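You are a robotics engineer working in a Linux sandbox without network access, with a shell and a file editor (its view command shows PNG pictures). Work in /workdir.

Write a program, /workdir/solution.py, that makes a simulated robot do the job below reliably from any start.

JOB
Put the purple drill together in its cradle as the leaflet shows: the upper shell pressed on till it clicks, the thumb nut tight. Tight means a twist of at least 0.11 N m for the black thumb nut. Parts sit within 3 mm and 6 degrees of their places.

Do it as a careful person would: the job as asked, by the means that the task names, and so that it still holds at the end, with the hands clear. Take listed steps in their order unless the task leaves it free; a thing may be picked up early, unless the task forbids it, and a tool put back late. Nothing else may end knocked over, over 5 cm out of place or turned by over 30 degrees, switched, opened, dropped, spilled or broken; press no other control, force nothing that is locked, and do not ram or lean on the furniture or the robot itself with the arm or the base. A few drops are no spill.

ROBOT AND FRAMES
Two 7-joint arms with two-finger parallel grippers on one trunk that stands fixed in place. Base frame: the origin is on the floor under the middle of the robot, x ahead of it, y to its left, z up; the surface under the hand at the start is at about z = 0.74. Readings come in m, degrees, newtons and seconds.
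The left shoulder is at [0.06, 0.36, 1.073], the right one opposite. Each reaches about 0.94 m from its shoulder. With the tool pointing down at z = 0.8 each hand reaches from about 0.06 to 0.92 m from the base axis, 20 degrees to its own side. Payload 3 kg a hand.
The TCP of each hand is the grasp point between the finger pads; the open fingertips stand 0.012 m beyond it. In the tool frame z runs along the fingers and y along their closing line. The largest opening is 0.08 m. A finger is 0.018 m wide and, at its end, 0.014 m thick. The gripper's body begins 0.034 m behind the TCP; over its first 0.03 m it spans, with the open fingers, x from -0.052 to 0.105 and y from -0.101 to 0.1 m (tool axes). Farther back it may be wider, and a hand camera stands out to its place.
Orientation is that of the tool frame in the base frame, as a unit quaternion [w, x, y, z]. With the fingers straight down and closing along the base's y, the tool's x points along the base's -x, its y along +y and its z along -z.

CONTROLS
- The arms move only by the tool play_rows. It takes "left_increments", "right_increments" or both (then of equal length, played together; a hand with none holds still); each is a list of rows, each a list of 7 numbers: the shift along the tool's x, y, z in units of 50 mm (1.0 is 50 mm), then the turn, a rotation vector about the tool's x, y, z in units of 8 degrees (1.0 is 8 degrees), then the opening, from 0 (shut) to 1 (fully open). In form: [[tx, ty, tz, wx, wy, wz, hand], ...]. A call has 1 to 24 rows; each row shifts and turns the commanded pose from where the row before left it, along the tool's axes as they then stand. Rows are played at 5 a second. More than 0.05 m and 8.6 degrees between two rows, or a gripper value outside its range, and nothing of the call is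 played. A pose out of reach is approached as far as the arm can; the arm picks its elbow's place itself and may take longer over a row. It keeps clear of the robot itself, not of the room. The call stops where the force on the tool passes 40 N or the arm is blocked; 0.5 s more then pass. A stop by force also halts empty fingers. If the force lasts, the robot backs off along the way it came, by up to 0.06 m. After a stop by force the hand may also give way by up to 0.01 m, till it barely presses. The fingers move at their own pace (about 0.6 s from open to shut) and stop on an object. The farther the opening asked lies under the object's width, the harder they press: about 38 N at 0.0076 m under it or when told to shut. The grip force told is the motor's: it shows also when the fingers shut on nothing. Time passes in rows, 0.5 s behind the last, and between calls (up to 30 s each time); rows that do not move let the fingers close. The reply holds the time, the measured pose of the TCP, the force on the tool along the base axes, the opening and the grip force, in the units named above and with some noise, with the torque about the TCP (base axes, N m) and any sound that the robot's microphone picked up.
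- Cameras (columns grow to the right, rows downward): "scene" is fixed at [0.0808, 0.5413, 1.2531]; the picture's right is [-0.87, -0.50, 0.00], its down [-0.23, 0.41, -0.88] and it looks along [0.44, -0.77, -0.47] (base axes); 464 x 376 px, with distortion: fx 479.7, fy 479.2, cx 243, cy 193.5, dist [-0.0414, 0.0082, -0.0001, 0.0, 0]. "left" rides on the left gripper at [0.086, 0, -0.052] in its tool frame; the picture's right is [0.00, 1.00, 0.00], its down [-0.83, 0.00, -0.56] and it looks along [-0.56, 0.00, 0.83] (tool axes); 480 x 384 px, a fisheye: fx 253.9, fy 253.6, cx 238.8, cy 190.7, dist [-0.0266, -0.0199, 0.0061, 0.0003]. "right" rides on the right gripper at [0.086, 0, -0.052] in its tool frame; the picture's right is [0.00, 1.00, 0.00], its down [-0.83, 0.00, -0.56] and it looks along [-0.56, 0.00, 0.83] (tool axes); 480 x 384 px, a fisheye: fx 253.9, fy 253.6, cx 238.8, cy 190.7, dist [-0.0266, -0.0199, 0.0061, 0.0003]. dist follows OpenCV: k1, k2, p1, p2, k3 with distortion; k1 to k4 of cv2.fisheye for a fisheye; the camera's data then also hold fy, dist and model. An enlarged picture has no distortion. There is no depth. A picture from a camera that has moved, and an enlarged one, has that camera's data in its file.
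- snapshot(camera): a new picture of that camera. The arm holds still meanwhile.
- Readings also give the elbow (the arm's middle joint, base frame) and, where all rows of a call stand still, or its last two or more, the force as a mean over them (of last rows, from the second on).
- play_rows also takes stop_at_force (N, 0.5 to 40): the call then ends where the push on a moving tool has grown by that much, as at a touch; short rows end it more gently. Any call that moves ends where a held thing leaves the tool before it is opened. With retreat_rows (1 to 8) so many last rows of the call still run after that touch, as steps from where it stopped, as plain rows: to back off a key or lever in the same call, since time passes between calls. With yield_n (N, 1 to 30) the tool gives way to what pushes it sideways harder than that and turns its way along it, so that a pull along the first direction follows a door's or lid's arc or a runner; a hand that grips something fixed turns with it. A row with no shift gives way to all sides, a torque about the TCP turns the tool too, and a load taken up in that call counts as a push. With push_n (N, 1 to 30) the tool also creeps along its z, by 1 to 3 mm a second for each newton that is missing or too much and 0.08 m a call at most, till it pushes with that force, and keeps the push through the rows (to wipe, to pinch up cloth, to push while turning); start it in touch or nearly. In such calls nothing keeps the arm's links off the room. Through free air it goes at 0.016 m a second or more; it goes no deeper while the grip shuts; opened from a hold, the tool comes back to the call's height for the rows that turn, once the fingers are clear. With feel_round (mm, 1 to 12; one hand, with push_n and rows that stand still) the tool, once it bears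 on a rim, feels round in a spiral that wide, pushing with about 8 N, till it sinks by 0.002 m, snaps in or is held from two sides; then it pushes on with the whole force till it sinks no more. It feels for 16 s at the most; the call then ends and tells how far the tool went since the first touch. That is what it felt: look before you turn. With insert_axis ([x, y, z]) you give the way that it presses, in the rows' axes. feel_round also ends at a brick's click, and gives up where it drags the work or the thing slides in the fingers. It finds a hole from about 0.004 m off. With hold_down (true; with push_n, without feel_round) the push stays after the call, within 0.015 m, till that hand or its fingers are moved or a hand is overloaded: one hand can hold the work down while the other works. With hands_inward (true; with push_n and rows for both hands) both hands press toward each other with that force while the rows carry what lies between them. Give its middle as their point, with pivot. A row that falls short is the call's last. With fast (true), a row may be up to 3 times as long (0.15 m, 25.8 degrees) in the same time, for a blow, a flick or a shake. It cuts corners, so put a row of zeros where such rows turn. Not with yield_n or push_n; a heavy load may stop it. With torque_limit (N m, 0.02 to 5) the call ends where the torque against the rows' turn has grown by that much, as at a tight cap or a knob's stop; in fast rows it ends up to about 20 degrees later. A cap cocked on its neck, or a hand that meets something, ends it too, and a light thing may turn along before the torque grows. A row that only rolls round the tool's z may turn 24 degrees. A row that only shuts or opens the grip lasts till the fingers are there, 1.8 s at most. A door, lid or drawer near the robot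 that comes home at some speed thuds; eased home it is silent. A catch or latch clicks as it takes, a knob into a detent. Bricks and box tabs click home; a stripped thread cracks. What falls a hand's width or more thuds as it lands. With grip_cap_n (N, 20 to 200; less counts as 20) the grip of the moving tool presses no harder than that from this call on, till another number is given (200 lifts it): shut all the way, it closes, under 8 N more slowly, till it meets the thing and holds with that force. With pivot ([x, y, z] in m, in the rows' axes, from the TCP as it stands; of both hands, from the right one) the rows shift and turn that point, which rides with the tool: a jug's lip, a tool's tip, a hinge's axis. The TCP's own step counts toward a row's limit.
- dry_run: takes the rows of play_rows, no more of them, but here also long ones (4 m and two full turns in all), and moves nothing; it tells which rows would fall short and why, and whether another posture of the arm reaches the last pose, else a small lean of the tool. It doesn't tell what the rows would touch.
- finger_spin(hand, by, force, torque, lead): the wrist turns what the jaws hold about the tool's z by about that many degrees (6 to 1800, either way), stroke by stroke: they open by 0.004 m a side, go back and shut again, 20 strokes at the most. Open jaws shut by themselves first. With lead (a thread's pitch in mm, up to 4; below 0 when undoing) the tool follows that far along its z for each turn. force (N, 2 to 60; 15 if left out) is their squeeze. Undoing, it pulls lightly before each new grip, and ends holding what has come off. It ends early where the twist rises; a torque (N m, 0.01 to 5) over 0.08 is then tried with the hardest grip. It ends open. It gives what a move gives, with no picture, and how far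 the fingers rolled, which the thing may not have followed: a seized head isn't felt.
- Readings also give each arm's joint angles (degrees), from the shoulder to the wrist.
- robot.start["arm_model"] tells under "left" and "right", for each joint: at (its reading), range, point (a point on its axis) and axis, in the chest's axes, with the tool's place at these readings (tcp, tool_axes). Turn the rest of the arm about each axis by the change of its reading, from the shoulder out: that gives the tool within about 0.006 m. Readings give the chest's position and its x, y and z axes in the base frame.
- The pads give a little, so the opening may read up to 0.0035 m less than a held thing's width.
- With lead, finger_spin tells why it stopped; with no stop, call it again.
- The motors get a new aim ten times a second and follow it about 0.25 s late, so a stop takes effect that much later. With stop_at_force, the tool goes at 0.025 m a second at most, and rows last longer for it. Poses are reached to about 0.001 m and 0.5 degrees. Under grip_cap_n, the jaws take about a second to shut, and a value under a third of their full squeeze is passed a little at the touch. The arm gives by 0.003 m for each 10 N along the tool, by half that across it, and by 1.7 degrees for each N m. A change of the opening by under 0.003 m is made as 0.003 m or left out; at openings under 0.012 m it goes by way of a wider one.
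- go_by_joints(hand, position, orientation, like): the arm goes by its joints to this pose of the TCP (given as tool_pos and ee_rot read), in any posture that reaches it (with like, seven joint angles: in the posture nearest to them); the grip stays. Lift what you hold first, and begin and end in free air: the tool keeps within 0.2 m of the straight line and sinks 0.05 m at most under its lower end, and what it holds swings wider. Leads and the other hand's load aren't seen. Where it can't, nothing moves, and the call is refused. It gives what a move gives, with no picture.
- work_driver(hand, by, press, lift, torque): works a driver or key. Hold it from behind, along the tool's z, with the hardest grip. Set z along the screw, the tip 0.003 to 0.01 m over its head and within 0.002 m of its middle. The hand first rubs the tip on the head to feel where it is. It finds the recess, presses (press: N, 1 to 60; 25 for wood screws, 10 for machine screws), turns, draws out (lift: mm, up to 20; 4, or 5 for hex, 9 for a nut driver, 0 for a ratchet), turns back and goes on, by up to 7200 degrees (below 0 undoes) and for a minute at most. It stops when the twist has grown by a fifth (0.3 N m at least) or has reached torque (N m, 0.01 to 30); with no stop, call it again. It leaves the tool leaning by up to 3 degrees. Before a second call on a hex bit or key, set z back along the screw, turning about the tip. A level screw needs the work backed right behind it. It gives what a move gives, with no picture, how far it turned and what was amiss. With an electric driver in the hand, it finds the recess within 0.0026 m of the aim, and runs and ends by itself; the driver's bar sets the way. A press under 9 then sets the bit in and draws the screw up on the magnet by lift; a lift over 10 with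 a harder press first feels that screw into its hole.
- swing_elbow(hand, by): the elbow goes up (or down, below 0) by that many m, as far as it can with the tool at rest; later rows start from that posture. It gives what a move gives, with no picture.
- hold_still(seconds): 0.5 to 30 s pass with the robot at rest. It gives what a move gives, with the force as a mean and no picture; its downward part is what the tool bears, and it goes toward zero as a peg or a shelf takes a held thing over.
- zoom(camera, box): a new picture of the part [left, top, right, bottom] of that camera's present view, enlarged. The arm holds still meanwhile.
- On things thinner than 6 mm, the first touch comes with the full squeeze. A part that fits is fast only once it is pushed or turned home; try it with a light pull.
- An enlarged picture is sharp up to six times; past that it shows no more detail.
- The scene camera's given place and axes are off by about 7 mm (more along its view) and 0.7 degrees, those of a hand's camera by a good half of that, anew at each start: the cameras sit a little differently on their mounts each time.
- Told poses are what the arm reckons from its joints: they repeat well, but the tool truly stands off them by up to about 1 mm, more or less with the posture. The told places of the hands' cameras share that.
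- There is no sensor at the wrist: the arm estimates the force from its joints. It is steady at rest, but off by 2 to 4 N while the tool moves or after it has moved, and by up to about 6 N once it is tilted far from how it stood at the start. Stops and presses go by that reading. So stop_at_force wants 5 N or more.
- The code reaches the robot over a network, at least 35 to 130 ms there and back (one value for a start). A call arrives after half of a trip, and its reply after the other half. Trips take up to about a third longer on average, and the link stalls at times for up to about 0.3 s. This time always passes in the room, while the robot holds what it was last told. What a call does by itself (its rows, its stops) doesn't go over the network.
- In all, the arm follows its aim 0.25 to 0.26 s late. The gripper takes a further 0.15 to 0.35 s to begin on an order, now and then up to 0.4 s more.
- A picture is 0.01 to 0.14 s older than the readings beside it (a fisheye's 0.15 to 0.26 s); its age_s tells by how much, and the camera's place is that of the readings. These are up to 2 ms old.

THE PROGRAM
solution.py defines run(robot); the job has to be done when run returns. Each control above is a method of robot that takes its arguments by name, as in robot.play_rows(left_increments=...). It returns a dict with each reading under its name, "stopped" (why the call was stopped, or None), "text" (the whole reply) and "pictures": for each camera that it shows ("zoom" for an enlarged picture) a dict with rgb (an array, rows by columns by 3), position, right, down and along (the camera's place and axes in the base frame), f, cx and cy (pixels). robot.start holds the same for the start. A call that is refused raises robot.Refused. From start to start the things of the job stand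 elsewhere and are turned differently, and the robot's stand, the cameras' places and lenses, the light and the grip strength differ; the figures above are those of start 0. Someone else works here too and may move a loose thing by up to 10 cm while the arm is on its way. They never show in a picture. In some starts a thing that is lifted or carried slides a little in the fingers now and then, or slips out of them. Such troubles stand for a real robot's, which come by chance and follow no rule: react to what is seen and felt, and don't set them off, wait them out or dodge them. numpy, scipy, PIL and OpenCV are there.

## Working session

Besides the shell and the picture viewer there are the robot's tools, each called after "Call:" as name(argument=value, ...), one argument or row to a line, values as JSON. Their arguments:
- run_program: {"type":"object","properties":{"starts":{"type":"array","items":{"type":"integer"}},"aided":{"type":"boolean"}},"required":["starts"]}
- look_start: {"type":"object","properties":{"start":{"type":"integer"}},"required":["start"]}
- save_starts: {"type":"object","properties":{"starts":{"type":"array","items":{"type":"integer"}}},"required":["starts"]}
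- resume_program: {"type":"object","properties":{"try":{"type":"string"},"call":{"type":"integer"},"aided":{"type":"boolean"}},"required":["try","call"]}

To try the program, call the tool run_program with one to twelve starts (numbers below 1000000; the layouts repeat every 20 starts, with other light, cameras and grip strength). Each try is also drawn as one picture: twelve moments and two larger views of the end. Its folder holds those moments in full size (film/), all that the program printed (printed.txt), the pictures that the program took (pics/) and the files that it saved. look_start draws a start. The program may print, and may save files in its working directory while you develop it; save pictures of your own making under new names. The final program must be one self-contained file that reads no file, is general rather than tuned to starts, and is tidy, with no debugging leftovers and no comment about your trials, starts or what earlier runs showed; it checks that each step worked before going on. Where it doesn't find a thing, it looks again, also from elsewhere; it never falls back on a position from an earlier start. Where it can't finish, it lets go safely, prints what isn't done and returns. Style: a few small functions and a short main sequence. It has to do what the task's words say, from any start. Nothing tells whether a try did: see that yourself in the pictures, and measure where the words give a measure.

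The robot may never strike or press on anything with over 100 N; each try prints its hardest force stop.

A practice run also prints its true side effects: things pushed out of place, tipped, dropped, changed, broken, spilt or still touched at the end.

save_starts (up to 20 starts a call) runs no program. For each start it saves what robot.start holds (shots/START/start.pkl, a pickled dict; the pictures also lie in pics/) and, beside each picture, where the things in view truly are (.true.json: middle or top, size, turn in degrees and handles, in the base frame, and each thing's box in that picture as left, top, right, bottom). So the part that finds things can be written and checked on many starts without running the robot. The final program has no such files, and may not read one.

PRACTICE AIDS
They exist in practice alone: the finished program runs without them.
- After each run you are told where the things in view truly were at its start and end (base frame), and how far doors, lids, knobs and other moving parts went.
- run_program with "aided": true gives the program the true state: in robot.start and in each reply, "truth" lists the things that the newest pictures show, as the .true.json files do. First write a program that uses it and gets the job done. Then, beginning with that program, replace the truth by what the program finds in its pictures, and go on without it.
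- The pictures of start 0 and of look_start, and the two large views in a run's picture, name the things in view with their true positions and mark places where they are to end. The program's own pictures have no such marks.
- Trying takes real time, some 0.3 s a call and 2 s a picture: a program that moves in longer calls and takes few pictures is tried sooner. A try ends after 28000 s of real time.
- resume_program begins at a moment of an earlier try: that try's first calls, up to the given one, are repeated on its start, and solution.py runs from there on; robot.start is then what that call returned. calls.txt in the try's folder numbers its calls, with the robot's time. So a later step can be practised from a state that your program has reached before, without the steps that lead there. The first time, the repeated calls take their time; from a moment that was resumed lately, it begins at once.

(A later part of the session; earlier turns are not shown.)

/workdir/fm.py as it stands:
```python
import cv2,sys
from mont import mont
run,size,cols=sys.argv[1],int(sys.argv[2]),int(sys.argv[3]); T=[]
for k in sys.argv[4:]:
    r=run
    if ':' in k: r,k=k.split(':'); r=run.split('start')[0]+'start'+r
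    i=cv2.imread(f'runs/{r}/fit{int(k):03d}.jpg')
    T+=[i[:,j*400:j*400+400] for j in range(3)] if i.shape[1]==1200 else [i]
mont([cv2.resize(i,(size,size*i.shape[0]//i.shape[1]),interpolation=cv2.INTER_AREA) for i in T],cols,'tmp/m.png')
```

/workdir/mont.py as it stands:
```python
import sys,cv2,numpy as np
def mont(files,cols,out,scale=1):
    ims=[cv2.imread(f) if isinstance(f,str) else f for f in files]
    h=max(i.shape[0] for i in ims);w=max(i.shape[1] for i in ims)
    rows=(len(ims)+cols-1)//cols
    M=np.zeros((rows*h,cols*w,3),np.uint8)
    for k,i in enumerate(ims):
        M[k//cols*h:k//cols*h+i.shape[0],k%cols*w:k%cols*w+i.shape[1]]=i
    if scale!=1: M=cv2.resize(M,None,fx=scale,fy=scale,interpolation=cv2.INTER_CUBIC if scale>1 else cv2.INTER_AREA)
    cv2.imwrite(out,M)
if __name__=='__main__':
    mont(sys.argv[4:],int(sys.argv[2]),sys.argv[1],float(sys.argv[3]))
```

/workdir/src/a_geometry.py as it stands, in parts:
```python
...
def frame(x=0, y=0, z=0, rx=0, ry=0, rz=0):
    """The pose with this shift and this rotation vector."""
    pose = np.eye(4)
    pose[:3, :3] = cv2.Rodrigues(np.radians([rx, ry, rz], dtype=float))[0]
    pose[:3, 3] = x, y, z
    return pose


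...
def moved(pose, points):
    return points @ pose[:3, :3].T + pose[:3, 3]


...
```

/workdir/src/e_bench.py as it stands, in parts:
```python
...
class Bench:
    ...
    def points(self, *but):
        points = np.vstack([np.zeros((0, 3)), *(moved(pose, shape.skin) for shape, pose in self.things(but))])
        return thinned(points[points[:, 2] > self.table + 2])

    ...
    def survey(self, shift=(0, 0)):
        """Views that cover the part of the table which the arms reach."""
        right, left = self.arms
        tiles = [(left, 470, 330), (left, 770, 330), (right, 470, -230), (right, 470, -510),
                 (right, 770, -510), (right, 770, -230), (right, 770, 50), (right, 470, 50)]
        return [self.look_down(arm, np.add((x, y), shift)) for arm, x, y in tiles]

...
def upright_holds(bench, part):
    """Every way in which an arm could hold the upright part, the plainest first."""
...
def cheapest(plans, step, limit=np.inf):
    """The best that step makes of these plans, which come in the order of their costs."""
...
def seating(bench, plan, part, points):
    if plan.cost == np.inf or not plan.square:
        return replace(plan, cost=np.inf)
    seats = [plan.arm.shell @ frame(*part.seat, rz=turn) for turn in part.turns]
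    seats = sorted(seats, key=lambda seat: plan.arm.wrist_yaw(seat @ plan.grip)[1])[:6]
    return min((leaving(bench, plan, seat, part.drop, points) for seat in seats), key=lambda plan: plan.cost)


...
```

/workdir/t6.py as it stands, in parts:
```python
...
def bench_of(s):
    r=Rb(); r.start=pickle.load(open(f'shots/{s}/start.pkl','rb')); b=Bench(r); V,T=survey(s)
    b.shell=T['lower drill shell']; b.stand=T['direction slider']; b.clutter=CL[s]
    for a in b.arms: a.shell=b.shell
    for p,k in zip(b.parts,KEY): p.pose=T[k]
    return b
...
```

View /workdir/tmp/m.png

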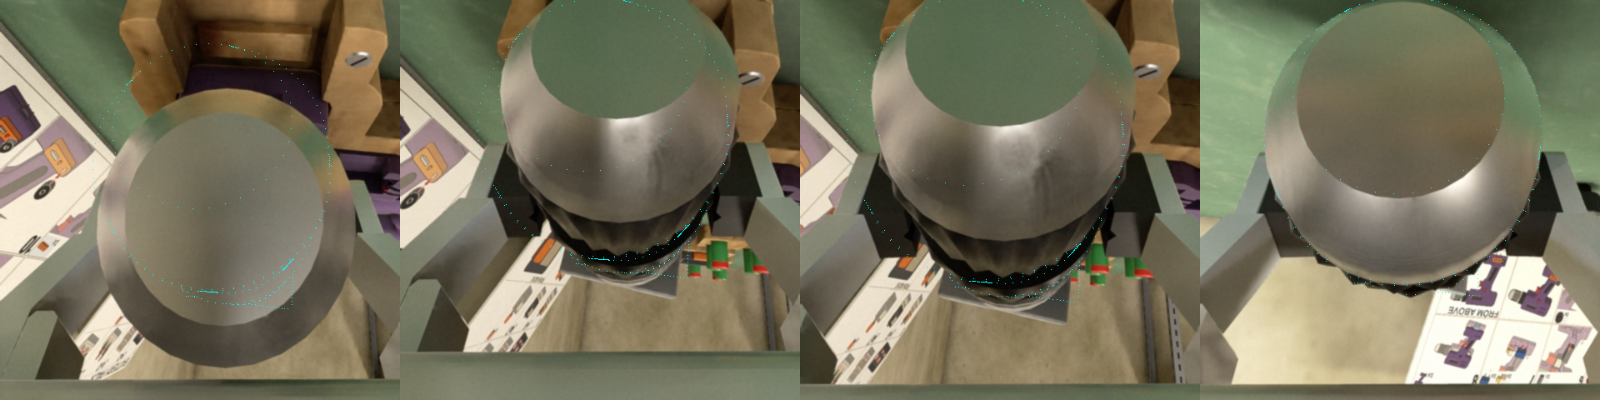

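```bash
cd /workdir && grep -h "inspect.*thumb nut" runs/028*/log.txt | sed 's/^ *//; s/  */ /g' | cut -c1-120; python fm.py 028_start11 480 3 90 91 92 93 94 95
```

```text
#692 inspect90 thumb nut [ 0.7 0.1 3.7 -1.3 0.5 -0.2] 0.53 err [-0.2 0.7 -1.3] yaw 164.4 tilt 0
#697 inspect91 thumb nut [ 0.6 0.1 3.8 -0.2 0.8 -0.3] 0.55 err [-0.2 0.8 -1.1] yaw 164.3 tilt 0
#701 inspect92 thumb nut [ 2.4 0.6 3.4 -0.3 -0.7 0.3] 0.58 err [-0.7 -1.9 0.5] yaw -20.1 tilt 0
#706 inspect93 thumb nut [ 2.9 -0.5 1.3 0.1 -0.6 0.6] 0.58 NOTSIT err [-0.9 -1.5 0.3] yaw 159.2 tilt 0
#712 inspect94 thumb nut [ 1.6 -0.3 0.7 0. -0.7 0.1] 0.6 err [-1.6 -2.1 0.7] yaw 165.7 tilt 0
#715 inspect87 thumb nut [ 0. 0.3 4.6 0.8 0.3 -0.3] 0.51 err [-0.3 0.9 -0.9] yaw -166.7 tilt 0
#719 inspect88 thumb nut [-0.4 0.4 4.9 0.1 0.1 0.4] 0.55 err [-0.2 1.3 -0.6] yaw -166.1 tilt 0
#724 inspect89 thumb nut [ 1.8 -0. 4. -0.3 -0.7 0.5] 0.6 err [-0.6 -0.8 0.5] yaw 15.0 tilt 0
#728 inspect90 thumb nut [ 1.5 0. 2. 0.1 -0.8 -0.4] 0.58 err [-0.6 -1.5 0.5] yaw -164.8 tilt 0
#733 inspect91 thumb nut [ 0.5 -0.6 1.3 0.1 -0.8 -0.1] 0.56 err [-1.2 -1.6 0.8] yaw -166.5 tilt 0
#818 inspect92 thumb nut [-0.5 0.5 4.8 -1.2 0.1 0.4] 0.57 err [-0.5 -0.3 -0.6] yaw -156.8 tilt 0
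#822 inspect93 thumb nut [-0.5 0.4 4.8 -0.7 0.3 -0.5] 0.6 err [-0.6 -0.2 -0.5] yaw -157.7 tilt 0
#826 inspect94 thumb nut [ 2.3 0.6 3.9 -0.2 -0.8 -0.5] 0.6 err [-0.5 -2. 0.5] yaw 23.3 tilt 0
#831 inspect95 thumb nut [ 2.2 0.2 1.7 0.1 -0.7 -0.2] 0.57 err [-0.8 -0.9 0.3] yaw -156.3 tilt 0
#838 inspect96 thumb nut [ 1. 0.9 0.7 -0.5 -0.6 -0.5] 0.55 err [-0.1 -0.7 0.3] yaw -157.7 tilt 0
#932 inspect96 thumb nut [-0.1 0.4 4.1 -2.1 0.6 0.2] 0.52 err [ 0.2 0.9 -1. ] yaw 167.6 tilt 0
#937 inspect97 thumb nut [ 0.2 0.7 4.7 -0.5 0.4 -0. ] 0.55 err [ 0.5 0.6 -0.4] yaw 167.5 tilt 0
#941 inspect98 thumb nut [ 2.6 -0.3 3.8 -0.1 -0.7 0.3] 0.56 NOTSIT err [ 0.5 -1.8 0.7] yaw -15.3 tilt 0
#948 inspect99 thumb nut [ 2.2 -0.3 1.5 -0. -0.6 0.5] 0.55 err [ 0.5 -1.4 0.4] yaw 159.0 tilt 0
#952 inspect100 thumb nut [ 1.7 -0.1 1. -0.2 -0.7 -0.5] 0.57 err [-0.3 -1.9 0.8] yaw 166.0 tilt 0
#950 inspect113 thumb nut [-0.3 0.6 4.9 -1.2 0.6 -0.3] 0.52 err [-0.2 0.3 -0.5] yaw 64.8 tilt 0
#954 inspect114 thumb nut [-0.7 0.6 4.5 -0.9 0.6 -0.3] 0.57 err [-0.3 0.7 -0.9] yaw 64.8 tilt 0
#959 inspect115 thumb nut [ 1.4 0.1 3.7 -0.5 -0.8 0.2] 0.58 err [-0.7 -1.4 0.4] yaw -114.7 tilt 0
#964 inspect116 thumb nut [ 1.7 -0.2 1.5 -0.1 -0.6 0.2] 0.56 err [-0. -1.7 0.2] yaw 64.3 tilt 0
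#969 inspect117 thumb nut [ 1.6 0.8 1.1 0.3 -0.8 0.5] 0.6 err [ 1. -1.6 0.7] yaw 62.6 tilt 0[ WARN:0@0.055] global loadsave.cpp:275 findDecoder imread_('runs/028_start11/fit095.jpg'): can't open/read file: check file path/integrity
Traceback (most recent call last):
  File "/workdir/fm.py", line 8, in <module>
    T+=[i[:,j*400:j*400+400] for j in range(3)] if i.shape[1]==1200 else [i]
                                                   ^^^^^^^
AttributeError: 'NoneType' object has no attribute 'shape'
```

View /workdir/tmp/m.png

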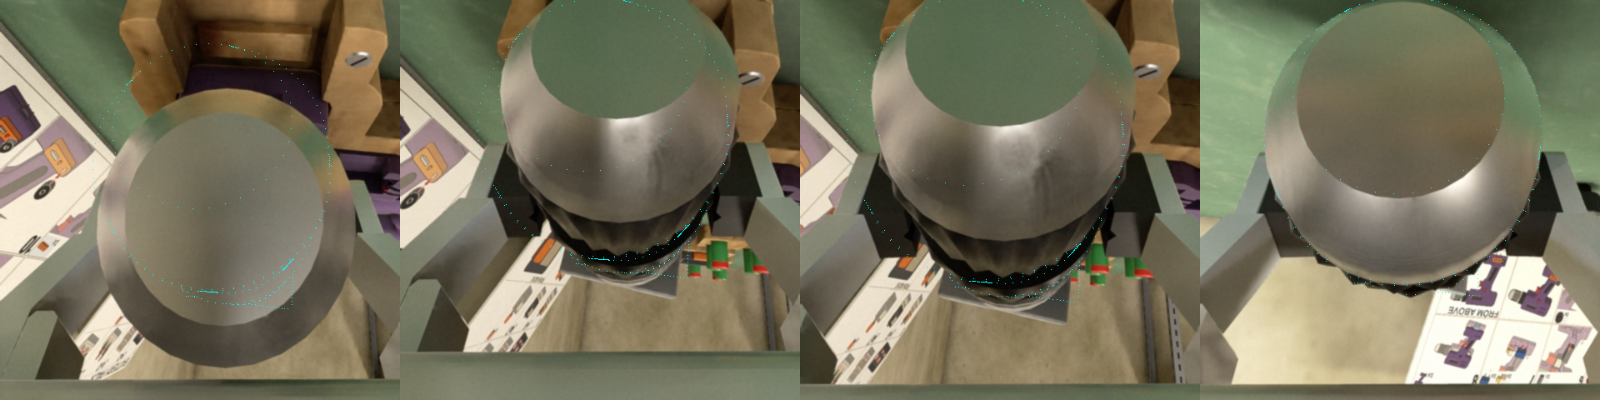

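```bash
cd /workdir && sleep 500; cat tmp/a.txt tmp/b.txt
```

```text
 3|gea R45 p-24 r6 l6|mot R4 >> mot L74 p-6 r-18 l17|swi R26 p-12 l3|sli R28 p-24 l3|||||| 54s
19|gea L87 p42 PUSH[ -3. -45.] >> gea R48 p-6 r12 >> |mot R54 r12 l13||||lig R33 >> |||hol R27 p6| 101s
16|hol R24 >> nut R18 >> gea R61 p11 r18 l12||||boa R90 p30 r9 PUSH[ -10. -150.] >> boa R35 p30 >> ||||| 75s
18|boa L39 p-6 >> lig L62 p15 r-10 PUSH[  8. 150.] >> gea R1 >> |mot L35 p-18 l10||||lig L26 p-6 >> |||| 174s
 0||mot R42 p-6 >> |swi R29 p12 >> ||||blo R10 >> ||| 17s
12|lig R58 p30 r9 PUSH[-67. -22.] >> gea R18 p-24 >> gea R37 r12 l7|mot R4 >> mot L74 p-6 r-18 l17|swi R29 p-12 l3|sli R28 p-24 l3||||||nut R32 p-12 174s
13|blo R37 >> |mot R31 r18 >> ||||lig R1 >> |||| 23s
10|hol R6 >> |mot R49 p6 >> ||||lig R27 p6 l1|blo R30 p18 r-6 >> ||| 38s
11|nut R7 p-6 >> ||||boa R97 p24 >> ||blo L14 p-6 >> ||| 137s
14||mot R16 p-6 r-6 >> mot R33 p-12 l9|swi R1 >> ||||||| 13s
15||mot R1 >> |||boa R32||blo R44 p12 r-6 >> ||| 27s
17|||||boa R33 p-6 >> ||blo R10 >> ||| 17s
 7||mot R35 p-6 >> ||||lig R30 p-18 >> |||| 25s
 8|||||||||| 8s
 9|||||||blo R1 >> ||| 8s
```

```bash
cd /workdir && cat > t41.py <<'EOF'
from t6 import *
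import collections
print(collections.Counter(tuple(survey(s)[1]['lower drill shell'][:2,3].round(-1)) for s in range(20)))
for x,y in [(770,-3),(770,47),(770,-53),(770,97),(770,-103),(800,-3),(720,97),(620,97),(570,-3)]:
    b=bench_of(12); d=frame(x-b.shell[0,3],y-b.shell[1,3]); b.shell=d@b.shell; b.clutter=moved(d,b.clutter); b.stand=None
    for a in b.arms: a.shell=b.shell
    for p in b.parts: p.pose=None
    o=f'{x},{y}: '
    for p in b.parts:
        pts=b.points(p); pl=cheapest(upright_holds(b,p),lambda plan: seating(b,plan,p,pts))
        p.pose=b.shell@frame(*p.seat)
        o+=f'{p.name.split()[-1][:3]} '+(f'{pl.arm.side[0]}{pl.cost:.0f}/{pl.lift} ' if pl.arm else 'NONE ')
    print(o,flush=True)
EOF
OMP_NUM_THREADS=1 python t41.py; cat tmp/a.txt | tail -5
```

```text
Counter({(np.float64(670.0), np.float64(50.0)): 4, (np.float64(670.0), np.float64(-50.0)): 3, (np.float64(620.0), np.float64(-0.0)): 2, (np.float64(770.0), np.float64(-0.0)): 2, (np.float64(620.0), np.float64(-100.0)): 2, (np.float64(620.0), np.float64(-150.0)): 1, (np.float64(720.0), np.float64(50.0)): 1, (np.float64(620.0), np.float64(100.0)): 1, (np.float64(720.0), np.float64(-50.0)): 1, (np.float64(670.0), np.float64(100.0)): 1, (np.float64(670.0), np.float64(-0.0)): 1, (np.float64(720.0), np.float64(-0.0)): 1})
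770,-3: gea r36/7 mot l73/17 swi r25/3 sli r27/3 boa r3/0 lig r0/0 blo r0/0 she r4/0 hol r0/0 nut r0/0 
770,47: gea r49/10 mot l55/14 swi l17/1 sli l30/2 boa l6/0 lig r0/0 blo r0/0 she l6/0 hol r0/0 nut r3/0 
770,-53: gea r24/3 mot r66/17 swi r12/1 sli r22/2 boa r0/0 lig r0/0 blo r0/0 she r0/0 hol r0/0 nut r0/0 
770,97: gea l62/11 mot l45/11 swi l8/1 sli l17/0 boa l6/0 lig r0/0 blo r6/0 she l6/0 hol l6/0 nut l6/0 
770,-103: gea r18/3 mot r48/14 swi r3/1 sli r10/0 boa r0/0 lig r0/0 blo r0/0 she r0/0 hol r0/0 nut r0/0 
800,-3: gea r60/14 mot NONE swi NONE sli r34/2 boa r8/0 lig r0/0 blo r0/0 she r13/0 hol r0/0 nut r2/0 
720,97: gea l26/0 mot l16/7 swi l8/1 sli l6/0 boa r5/0 lig r0/0 blo r0/0 she l6/0 hol r0/0 nut r0/0 
620,97: gea r0/0 mot l16/7 swi r2/1 sli r0/0 boa r0/0 lig r0/0 blo r0/0 she r0/0 hol r0/0 nut r0/0 
570,-3: gea r0/0 mot r10/7 swi r2/1 sli r0/0 boa r0/0 lig r0/0 blo r0/0 she r0/0 hol r0/0 nut r0/0 
19|gea L87 p42 PUSH[ -3. -45.] >> gea R48 p-6 r12 >> |mot R54 r12 l13||||lig R33 >> |||hol R27 p6| 101s
16|hol R24 >> nut R18 >> gea R61 p11 r18 l12||||boa R90 p30 r9 PUSH[ -10. -150.] >> boa R35 p30 >> ||||| 75s
18|boa L39 p-6 >> lig L62 p15 r-10 PUSH[  8. 150.] >> gea R1 >> |mot L35 p-18 l10||||lig L26 p-6 >> |||| 174s
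 0||mot R42 p-6 >> |swi R29 p12 >> ||||blo R10 >> ||| 17s
 1|lig R2 >> blo R43 p30 r17 PUSH[-96. -29.] >> ||||||||| 175s
```

```bash
cd /workdir && ./mk
```

```text
(no output)
```

Call:
run_program(
  starts=[23,32,39,36,20,22,24,26,27,30],
  aided=true,
)

```text
start 23: the program ran to its end; ended at 1135 s after 690 calls; force stops 0; side effects: none; picture: runs/029_start23/film.png
truly, at the start (base frame, m): drill motor middle [0.559, 0.036, 0.758], turned 0.0 degrees; drill gearbox middle [0.893, -0.355, 0.762], turned -142.0 degrees; trigger switch middle [0.693, -0.386, 0.752], turned -165.0 degrees; speed control board middle [0.479, -0.321, 0.751], turned -113.0 degrees; contact block middle [0.596, -0.175, 0.751], turned 159.0 degrees; work light middle [0.575, -0.233, 0.75], turned -115.0 degrees; direction slider middle [0.544, -0.052, 0.769], turned -82.0 degrees; bit holder middle [0.777, -0.313, 0.746], turned 122.0 degrees; upper drill shell middle [0.686, 0.203, 0.755], turned 28.0 degrees; black thumb nut middle [0.675, -0.284, 0.749], turned -54.0 degrees; slider stand middle [0.544, -0.052, 0.752], turned -82.0 degrees; lower drill shell middle [0.771, -0.003, 0.79], turned -90.0 degrees; battery cell middle [0.688, 0.393, 0.766], turned 90.0 degrees; battery cell middle [0.742, 0.393, 0.766], turned 90.0 degrees; battery cell middle [0.688, 0.447, 0.766], turned 90.0 degrees; cell stand middle [0.715, 0.42, 0.748], turned -90.0 degrees
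truly, at the end (base frame, m): drill motor middle [0.84, 0.021, 0.779], turned -89.0 degrees; drill gearbox middle [0.84, -0.081, 0.779], turned -90.0 degrees; trigger switch middle [0.786, -0.013, 0.779], turned -90.0 degrees; speed control board middle [0.739, 0.015, 0.779], turned 90.0 degrees; contact block middle [0.682, 0.009, 0.779], turned -90.0 degrees; work light middle [0.693, -0.039, 0.779], turned -90.0 degrees; direction slider middle [0.81, -0.003, 0.779], turned -90.0 degrees; bit holder middle [0.692, 0.02, 0.806], turned -90.0 degrees; upper drill shell middle [0.771, -0.003, 0.794], turned -90.0 degrees; black thumb nut middle [0.692, 0.043, 0.822], turned -159.0 degrees; battery cell middle [0.688, 0.447, 0.766], turned 90.0 degrees; battery cell middle [0.688, 0.393, 0.766], turned 90.0 degrees
The drill is together.

start 32: the program ran to its end; ended at 1459 s after 920 calls; force stops 0; side effects: none; picture: runs/029_start32/film.png
truly, at the start (base frame, m): drill motor middle [0.745, -0.158, 0.758], turned 87.0 degrees; drill gearbox middle [0.889, -0.326, 0.762], turned 7.0 degrees; trigger switch middle [0.697, -0.321, 0.752], turned -38.0 degrees; speed control board middle [0.587, -0.175, 0.751], turned -161.0 degrees; contact block middle [0.509, -0.236, 0.751], turned 153.0 degrees; work light middle [0.865, -0.134, 0.75], turned -144.0 degrees; direction slider middle [0.565, -0.086, 0.769], turned -64.0 degrees; bit holder middle [0.857, -0.419, 0.746], turned -180.0 degrees; upper drill shell middle [0.733, 0.167, 0.755], turned -82.0 degrees; black thumb nut middle [0.64, -0.015, 0.749], turned -159.0 degrees; slider stand middle [0.565, -0.086, 0.752], turned -64.0 degrees; lower drill shell middle [0.771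, -0.003, 0.79], turned -90.0 degrees; battery cell middle [0.688, 0.393, 0.766], turned 90.0 degrees; battery cell middle [0.742, 0.393, 0.766], turned 90.0 degrees; battery cell middle [0.688, 0.447, 0.766], turned 90.0 degrees; cell stand middle [0.715, 0.42, 0.748], turned -90.0 degrees
truly, at the end (base frame, m): drill motor middle [0.84, 0.022, 0.779], turned -90.0 degrees; drill gearbox middle [0.84, -0.08, 0.779], turned -89.0 degrees; trigger switch middle [0.785, -0.011, 0.779], turned -90.0 degrees; speed control board middle [0.738, 0.016, 0.779], turned 90.0 degrees; contact block middle [0.682, 0.01, 0.779], turned -90.0 degrees; work light middle [0.692, -0.038, 0.779], turned -90.0 degrees; direction slider middle [0.81, -0.003, 0.779], turned -90.0 degrees; bit holder middle [0.692, 0.021, 0.806], turned -90.0 degrees; upper drill shell middle [0.771, -0.002, 0.794], turned -90.0 degrees; black thumb nut middle [0.692, 0.044, 0.822], turned -169.0 degrees; battery cell middle [0.688, 0.447, 0.766], turned 90.0 degrees; battery cell middle [0.688, 0.393, 0.766], turned 90.0 degrees
Mishap: the thumb nut did not go in
The drill is together.

start 39: the program ran to its end; ended at 860 s after 366 calls; force stops 0; side effects: none; picture: runs/029_start39/film.png
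truly, at the start (base frame, m): drill motor middle [0.429, -0.273, 0.758], turned 106.0 degrees; drill gearbox middle [0.866, -0.05, 0.762], turned 86.0 degrees; trigger switch middle [0.681, -0.266, 0.752], turned 133.0 degrees; speed control board middle [0.743, -0.343, 0.751], turned -129.0 degrees; contact block middle [0.473, -0.142, 0.751], turned -179.0 degrees; work light middle [0.577, 0.015, 0.75], turned -116.0 degrees; direction slider middle [0.509, -0.058, 0.769], turned -112.0 degrees; bit holder middle [0.833, -0.226, 0.746], turned 128.0 degrees; upper drill shell middle [0.635, 0.215, 0.755], turned 142.0 degrees; black thumb nut middle [0.667, -0.132, 0.749], turned 179.0 degrees; battery cell middle [0.638, 0.393, 0.766], turned 90.0 degrees; lower drill shell middle [0.721, -0.003, 0.79], turned -90.0 degrees; slider stand middle [0.509, -0.058, 0.752], turned -112.0 degrees; battery cell middle [0.692, 0.393, 0.766], turned 90.0 degrees; battery cell middle [0.638, 0.447, 0.766], turned 90.0 degrees; cell stand middle [0.665, 0.42, 0.748], turned -90.0 degrees
truly, at the end (base frame, m): drill motor middle [0.429, -0.273, 0.758], turned 106.0 degrees; drill gearbox middle [0.901, 0.085, 0.762], turned 63.0 degrees; trigger switch middle [0.681, -0.266, 0.752], turned 133.0 degrees; speed control board middle [0.743, -0.343, 0.751], turned -129.0 degrees; contact block middle [0.473, -0.142, 0.751], turned -179.0 degrees; work light middle [0.577, 0.015, 0.75], turned -116.0 degrees; direction slider middle [0.509, -0.058, 0.769], turned -112.0 degrees; bit holder middle [0.833, -0.226, 0.746], turned 128.0 degrees; upper drill shell middle [0.635, 0.215, 0.755], turned 142.0 degrees; black thumb nut middle [0.667, -0.132, 0.749], turned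 179.0 degrees; battery cell middle [0.638, 0.447, 0.766], turned 90.0 degrees; battery cell middle [0.638, 0.393, 0.766], turned 90.0 degrees; cell stand middle [0.665, 0.42, 0.748], turned -90.0 degrees; battery cell middle [0.692, 0.447, 0.766], turned 90.0 degrees; battery cell middle [0.692, 0.393, 0.766], turned 90.0 degrees
Mishap: there is no way to grip the gearbox
Mishap: there is no way to grip the gearbox
Mishap: there is no way to grip the gearbox
Mishap: there is no way to grip the gearbox
Mishap: there is no way to grip the gearbox
Mishap: there is no way to grip the gearbox
Mishap: there is no way to grip the gearbox
Mishap: there is no way to grip the gearbox
Not done: put in the gearbox, put in the motor, put in the trigger switch, put in the direction slider, put in the speed board, put in the work light, put in the contact block, put on the upper shell, press it shut, put on the bit holder, put on the thumb nut, tighten it

start 36: the program ran to its end; ended at 1347 s after 841 calls; force stops 0; side effects: none; picture: runs/029_start36/film.png
truly, at the start (base frame, m): drill motor middle [0.725, -0.295, 0.758], turned -153.0 degrees; drill gearbox middle [0.885, -0.329, 0.762], turned -12.0 degrees; trigger switch middle [0.493, -0.271, 0.752], turned -77.0 degrees; speed control board middle [0.838, -0.05, 0.751], turned 158.0 degrees; contact block middle [0.508, -0.035, 0.751], turned -72.0 degrees; work light middle [0.598, -0.422, 0.75], turned -47.0 degrees; direction slider middle [0.509, -0.157, 0.769], turned -71.0 degrees; bit holder middle [0.81, -0.143, 0.746], turned -100.0 degrees; upper drill shell middle [0.692, 0.221, 0.755], turned -78.0 degrees; black thumb nut middle [0.751, -0.127, 0.749], turned 93.0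 degrees; slider stand middle [0.509, -0.157, 0.752], turned -71.0 degrees; battery cell middle [0.642, 0.393, 0.766], turned 90.0 degrees; battery cell middle [0.588, 0.393, 0.766], turned 90.0 degrees; battery cover middle [0.755, 0.42, 0.776], turned -90.0 degrees; lower drill shell middle [0.671, -0.003, 0.79], turned -90.0 degrees; battery cell middle [0.642, 0.447, 0.766], turned 90.0 degrees
truly, at the end (base frame, m): drill motor middle [0.74, 0.021, 0.779], turned -90.0 degrees; drill gearbox middle [0.739, -0.08, 0.779], turned -90.0 degrees; trigger switch middle [0.685, -0.011, 0.779], turned -90.0 degrees; speed control board middle [0.638, 0.016, 0.779], turned 90.0 degrees; contact block middle [0.581, 0.01, 0.779], turned -90.0 degrees; work light middle [0.592, -0.038, 0.779], turned -90.0 degrees; direction slider middle [0.71, -0.003, 0.779], turned -90.0 degrees; bit holder middle [0.592, 0.021, 0.806], turned -90.0 degrees; upper drill shell middle [0.67, -0.002, 0.794], turned -90.0 degrees; black thumb nut middle [0.592, 0.044, 0.822], turned 125.0 degrees; battery cell middle [0.588, 0.447, 0.766], turned 90.0 degrees; battery cell middle [0.588, 0.393, 0.766], turned 90.0 degrees; cell stand middle [0.615, 0.42, 0.748], turned -90.0 degrees; battery cell middle [0.642, 0.447, 0.766], turned 90.0 degrees; battery cell middle [0.642, 0.393, 0.766], turned 90.0 degrees; battery case middle [0.65, 0.588, 0.761], turned -90.0 degrees
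Mishap: the right arm was stopped: stopped in row 4 (right hand): the held thing left the tool; the commanded pose is now the measured one
The drill is together.

start 20: the program ran to its end; ended at 1149 s after 729 calls; force stops 0; side effects: none; picture: runs/029_start20/film.png
truly, at the start (base frame, m): drill motor middle [0.779, -0.099, 0.758], turned -78.0 degrees; drill gearbox middle [0.661, -0.386, 0.762], turned -62.0 degrees; trigger switch middle [0.763, -0.22, 0.752], turned 87.0 degrees; speed control board middle [0.425, -0.602, 0.751], turned 86.0 degrees; contact block middle [0.445, -0.104, 0.751], turned 74.0 degrees; work light middle [0.526, -0.388, 0.75], turned -23.0 degrees; direction slider middle [0.455, -0.269, 0.769], turned -62.0 degrees; bit holder middle [0.714, -0.571, 0.746], turned -68.0 degrees; upper drill shell middle [0.579, 0.066, 0.755], turned 44.0 degrees; black thumb nut middle [0.473, -0.439, 0.749], turned 154.0 degrees; slider stand middle [0.455, -0.269, 0.752], turned -62.0 degrees; battery cover middle [0.705, 0.27, 0.776], turned -90.0 degrees; battery cell middle [0.592, 0.243, 0.766], turned 90.0 degrees; battery cell middle [0.538, 0.243, 0.766], turned 90.0 degrees; battery cell middle [0.592, 0.297, 0.766], turned 90.0 degrees; cell stand middle [0.565, 0.27, 0.748], turned -90.0 degrees
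truly, at the end (base frame, m): drill motor middle [0.69, -0.129, 0.779], turned -89.0 degrees; drill gearbox middle [0.691, -0.23, 0.779], turned -90.0 degrees; trigger switch middle [0.636, -0.163, 0.779], turned -89.0 degrees; contact block middle [0.532, -0.142, 0.779], turned -90.0 degrees; work light middle [0.543, -0.19, 0.779], turned -90.0 degrees; direction slider middle [0.66, -0.154, 0.779], turned 92.0 degrees; bit holder middle [0.542, -0.131, 0.806], turned -89.0 degrees; upper drill shell middle [0.621, -0.153, 0.794], turned -90.0 degrees; black thumb nut middle [0.542, -0.108, 0.822], turned 72.0 degrees; battery cell middle [0.538, 0.583, 0.766], turned 90.0 degrees; battery cell middle [0.538, 0.297, 0.766], turned 90.0 degrees; slider stand middle [0.455, -0.269, 0.752], turned -62.0 degrees; battery case middle [0.6, 0.438, 0.761], turned -90.0 degrees; battery cell middle [0.538, 0.637, 0.766], turned 90.0 degrees; battery cell middle [0.592, 0.583, 0.766], turned 90.0 degrees; battery cell middle [0.592, 0.297, 0.766], turned 90.0 degrees
Mishap: the gearbox is not where it was
The drill is together.

start 22: the program ran to its end; ended at 944 s after 630 calls; force stops 0; side effects: none; picture: runs/029_start22/film.png
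truly, at the start (base frame, m): drill motor middle [0.656, -0.267, 0.758], turned 100.0 degrees; drill gearbox middle [0.738, -0.334, 0.762], turned 84.0 degrees; trigger switch middle [0.625, -0.176, 0.752], turned 104.0 degrees; speed control board middle [0.617, -0.411, 0.751], turned 101.0 degrees; contact block middle [0.423, 0.019, 0.751], turned -128.0 degrees; work light middle [0.462, -0.339, 0.75], turned 164.0 degrees; direction slider middle [0.501, -0.124, 0.769], turned -95.0 degrees; bit holder middle [0.538, -0.22, 0.746], turned -9.0 degrees; upper drill shell middle [0.472, 0.231, 0.755], turned 117.0 degrees; black thumb nut middle [0.494, -0.29, 0.749], turned -60.0 degrees; slider stand middle [0.501, -0.124, 0.752], turned -95.0 degrees; battery cell middle [0.592, 0.393, 0.766], turned 90.0 degrees; battery cover middle [0.705, 0.42, 0.776], turned -90.0 degrees; lower drill shell middle [0.621, -0.003, 0.79], turned -90.0 degrees; battery cell middle [0.538, 0.393, 0.766], turned 90.0 degrees; battery cell middle [0.592, 0.447, 0.766], turned 90.0 degrees
truly, at the end (base frame, m): drill motor middle [0.69, 0.021, 0.779], turned -90.0 degrees; drill gearbox middle [0.691, -0.081, 0.779], turned -90.0 degrees; trigger switch middle [0.635, -0.013, 0.779], turned -90.0 degrees; speed control board middle [0.588, 0.015, 0.779], turned 90.0 degrees; contact block middle [0.532, 0.008, 0.779], turned -90.0 degrees; direction slider middle [0.66, -0.004, 0.779], turned -90.0 degrees; bit holder middle [0.542, 0.019, 0.806], turned -89.0 degrees; upper drill shell middle [0.621, -0.003, 0.794], turned -90.0 degrees; black thumb nut middle [0.542, 0.042, 0.822], turned -147.0 degrees; battery cell middle [0.538, 0.447, 0.766], turned 90.0 degrees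; battery cell middle [0.538, 0.393, 0.766], turned 90.0 degrees; battery cell middle [0.592, 0.447, 0.766], turned 90.0 degrees; cell stand middle [0.565, 0.42, 0.748], turned -90.0 degrees; battery cell middle [0.592, 0.393, 0.766], turned 90.0 degrees; battery case middle [0.6, 0.587, 0.761], turned -90.0 degrees; battery cover middle [0.705, 0.42, 0.776], turned -90.0 degrees
The drill is together.

start 24: the program ran to its end; ended at 1538 s after 901 calls; force stops 0; side effects: none; picture: runs/029_start24/film.png
truly, at the start (base frame, m): drill motor middle [0.743, -0.135, 0.758], turned 151.0 degrees; drill gearbox middle [0.83, -0.2, 0.762], turned 87.0 degrees; trigger switch middle [0.529, -0.144, 0.752], turned 17.0 degrees; speed control board middle [0.569, 0.076, 0.751], turned -127.0 degrees; contact block middle [0.447, -0.116, 0.751], turned -119.0 degrees; work light middle [0.645, -0.091, 0.75], turned 135.0 degrees; direction slider middle [0.544, -0.061, 0.769], turned -114.0 degrees; bit holder middle [0.626, -0.222, 0.746], turned -115.0 degrees; upper drill shell middle [0.71, 0.271, 0.755], turned -140.0 degrees; black thumb nut middle [0.685, -0.306, 0.749], turned 126.0 degrees; battery cell middle [0.638, 0.443, 0.766], turned 90.0 degrees; battery cell middle [0.692, 0.443, 0.766], turned 90.0 degrees; lower drill shell middle [0.721, 0.047, 0.79], turned -90.0 degrees; cell stand middle [0.665, 0.47, 0.748], turned -90.0 degrees; battery cell middle [0.638, 0.497, 0.766], turned 90.0 degrees; slider stand middle [0.544, -0.061, 0.752], turned -114.0 degrees
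truly, at the end (base frame, m): drill motor middle [0.743, -0.135, 0.758], turned 151.0 degrees; drill gearbox middle [0.794, -0.075, 0.778], turned -85.0 degrees; trigger switch middle [0.529, -0.144, 0.752], turned 17.0 degrees; speed control board middle [0.569, 0.076, 0.751], turned -127.0 degrees; contact block middle [0.447, -0.116, 0.751], turned -119.0 degrees; work light middle [0.645, -0.091, 0.75], turned 135.0 degrees; direction slider middle [0.544, -0.061, 0.769], turned -114.0 degrees; bit holder middle [0.626, -0.222, 0.746], turned -115.0 degrees; upper drill shell middle [0.71, 0.271, 0.755], turned -140.0 degrees; black thumb nut middle [0.69, -0.311, 0.751], turned 126.0 degrees; battery cell middle [0.638, 0.443, 0.766], turned 90.0 degrees; battery cell middle [0.638, 0.497, 0.766], turned 90.0 degrees; cell stand middle [0.665, 0.47, 0.748], turned -90.0 degrees; battery cell middle [0.692, 0.443, 0.766], turned 90.0 degrees; battery cell middle [0.692, 0.497, 0.766], turned 90.0 degrees
Mishap: the right arm was stopped: stopped in row 7 (right hand): the held thing left the tool; the commanded pose is now the measured one
Mishap: the gearbox slipped out of the fingers
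Mishap: the gearbox slipped out of the fingers
Mishap: the gearbox was not found
Mishap: the gearbox was not found
Mishap: the gearbox was not found
Mishap: the gearbox was not found
Mishap: the gearbox was not found
Not done: put in the gearbox, put in the motor, put in the trigger switch, put in the direction slider, put in the speed board, put in the work light, put in the contact block, put on the upper shell, press it shut, put on the bit holder, put on the thumb nut, tighten it

start 26: the program ran to its end; ended at 948 s after 619 calls; force stops 0; side effects: none; picture: runs/029_start26/film.png
truly, at the start (base frame, m): drill motor middle [0.796, -0.183, 0.758], turned -1.0 degrees; drill gearbox middle [0.758, -0.346, 0.762], turned -9.0 degrees; trigger switch middle [0.697, -0.465, 0.752], turned -12.0 degrees; speed control board middle [0.528, -0.013, 0.751], turned 48.0 degrees; contact block middle [0.511, -0.277, 0.751], turned -16.0 degrees; work light middle [0.729, -0.251, 0.75], turned -122.0 degrees; direction slider middle [0.48, -0.121, 0.769], turned -61.0 degrees; bit holder middle [0.631, -0.247, 0.746], turned 111.0 degrees; upper drill shell middle [0.719, 0.157, 0.755], turned -133.0 degrees; black thumb nut middle [0.597, -0.404, 0.749], turned 139.0 degrees; lower drill shell middle [0.671, -0.053, 0.79], turned -90.0 degrees; battery cell middle [0.588, 0.343, 0.766], turned 90.0 degrees; battery cell middle [0.642, 0.343, 0.766], turned 90.0 degrees; cell stand middle [0.615, 0.37, 0.748], turned -90.0 degrees; battery cell middle [0.588, 0.397, 0.766], turned 90.0 degrees; battery cell middle [0.642, 0.397, 0.766], turned 90.0 degrees
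truly, at the end (base frame, m): drill motor middle [0.741, -0.029, 0.779], turned -89.0 degrees; drill gearbox middle [0.741, -0.13, 0.779], turned -90.0 degrees; trigger switch middle [0.686, -0.062, 0.779], turned -90.0 degrees; speed control board middle [0.639, -0.036, 0.779], turned -90.0 degrees; contact block middle [0.582, -0.042, 0.779], turned -90.0 degrees; work light middle [0.593, -0.09, 0.779], turned -90.0 degrees; direction slider middle [0.71, -0.054, 0.779], turned 90.0 degrees; bit holder middle [0.593, -0.031, 0.806], turned -90.0 degrees; upper drill shell middle [0.671, -0.053, 0.794], turned -90.0 degrees; black thumb nut middle [0.592, -0.008, 0.822], turned 55.0 degrees; battery cell middle [0.588, 0.397, 0.766], turned 90.0 degrees; battery cell middle [0.588, 0.343, 0.766], turned 90.0 degrees; battery cell middle [0.642, 0.397, 0.766], turned 90.0 degrees; cell stand middle [0.615, 0.37, 0.748], turned -90.0 degrees; battery cell middle [0.642, 0.343, 0.766], turned 90.0 degrees; battery case middle [0.65, 0.538, 0.761], turned -90.0 degrees
The drill is together.

start 27: the program ran to its end; ended at 1285 s after 779 calls; force stops 0; side effects: none; picture: runs/029_start27/film.png
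truly, at the start (base frame, m): drill motor middle [0.656, -0.071, 0.758], turned 132.0 degrees; drill gearbox middle [0.739, -0.27, 0.762], turned -90.0 degrees; trigger switch middle [0.661, -0.209, 0.752], turned -4.0 degrees; speed control board middle [0.658, 0.22, 0.751], turned -105.0 degrees; contact block middle [0.631, -0.344, 0.751], turned -44.0 degrees; work light middle [0.761, -0.107, 0.75], turned 69.0 degrees; direction slider middle [0.522, -0.02, 0.769], turned -89.0 degrees; bit holder middle [0.364, -0.055, 0.746], turned -65.0 degrees; upper drill shell middle [0.479, 0.319, 0.755], turned -173.0 degrees; black thumb nut middle [0.453, -0.156, 0.749], turned 25.0 degrees; lower drill shell middle [0.62, 0.097, 0.79], turned -90.0 degrees; slider stand middle [0.522, -0.02, 0.752], turned -89.0 degrees; purple drill leaflet middle [0.895, 0.063, 0.873], turned -90.0 degrees; battery cell middle [0.592, 0.493, 0.766], turned 90.0 degrees; battery cell middle [0.538, 0.493, 0.766], turned 90.0 degrees; battery cover middle [0.705, 0.52, 0.776], turned -90.0 degrees
truly, at the end (base frame, m): drill motor middle [0.69, 0.121, 0.779], turned -90.0 degrees; drill gearbox middle [0.69, 0.019, 0.779], turned -90.0 degrees; trigger switch middle [0.634, 0.088, 0.779], turned -90.0 degrees; speed control board middle [0.588, 0.116, 0.779], turned -90.0 degrees; contact block middle [0.531, 0.11, 0.779], turned -91.0 degrees; work light middle [0.542, 0.062, 0.779], turned -90.0 degrees; direction slider middle [0.66, 0.097, 0.779], turned -90.0 degrees; bit holder middle [0.542, 0.121, 0.806], turned -91.0 degrees; upper drill shell middle [0.62, 0.098, 0.794], turned -90.0 degrees; black thumb nut middle [0.542, 0.144, 0.822], turned -60.0 degrees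; battery cell middle [0.538, 0.493, 0.766], turned 90.0 degrees; battery cell middle [0.538, 0.547, 0.766], turned 90.0 degrees; battery cell middle [0.592, 0.493, 0.766], turned 90.0 degrees; cell stand middle [0.565, 0.52, 0.748], turned -90.0 degrees; battery cell middle [0.592, 0.547, 0.766], turned 90.0 degrees; battery cover middle [0.705, 0.52, 0.776], turned -90.0 degrees
Mishap: the speed board is not where it was
The drill is together.

start 30: the program ran to its end; ended at 1111 s after 729 calls; force stops 0; side effects: none; picture: runs/029_start30/film.png
truly, at the start (base frame, m): drill motor middle [0.776, -0.099, 0.758], turned -85.0 degrees; drill gearbox middle [0.74, -0.435, 0.762], turned -145.0 degrees; trigger switch middle [0.468, -0.432, 0.752], turned 121.0 degrees; speed control board middle [0.7, 0.048, 0.751], turned -177.0 degrees; contact block middle [0.768, -0.181, 0.751], turned -40.0 degrees; work light middle [0.688, -0.27, 0.75], turned 29.0 degrees; direction slider middle [0.482, -0.164, 0.769], turned -79.0 degrees; bit holder middle [0.622, -0.23, 0.746], turned -67.0 degrees; upper drill shell middle [0.509, 0.111, 0.755], turned -156.0 degrees; black thumb nut middle [0.76, -0.242, 0.749], turned 15.0 degrees; slider stand middle [0.482, -0.164, 0.752], turned -79.0 degrees; lower drill shell middle [0.621, -0.103, 0.79], turned -90.0 degrees; battery cell middle [0.538, 0.293, 0.766], turned 90.0 degrees
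truly, at the end (base frame, m): drill motor middle [0.69, -0.079, 0.779], turned -90.0 degrees; drill gearbox middle [0.69, -0.181, 0.779], turned -90.0 degrees; trigger switch middle [0.634, -0.112, 0.779], turned -90.0 degrees; speed control board middle [0.588, -0.084, 0.779], turned 90.0 degrees; contact block middle [0.531, -0.09, 0.779], turned -91.0 degrees; work light middle [0.541, -0.138, 0.779], turned -91.0 degrees; direction slider middle [0.659, -0.104, 0.779], turned -90.0 degrees; bit holder middle [0.542, -0.08, 0.806], turned -90.0 degrees; upper drill shell middle [0.62, -0.103, 0.794], turned -90.0 degrees; black thumb nut middle [0.542, -0.057, 0.822], turned 82.0 degrees; battery cell middle [0.538, 0.347, 0.766], turned 90.0 degrees; battery cell middle [0.538, 0.293, 0.766], turned 90.0 degrees; battery case middle [0.6, 0.488, 0.761], turned -90.0 degrees; battery cell middle [0.592, 0.347, 0.766], turned 90.0 degrees; battery cell middle [0.538, 0.633, 0.766], turned 90.0 degrees; cell stand middle [0.565, 0.32, 0.748], turned -90.0 degrees
The drill is together.
```

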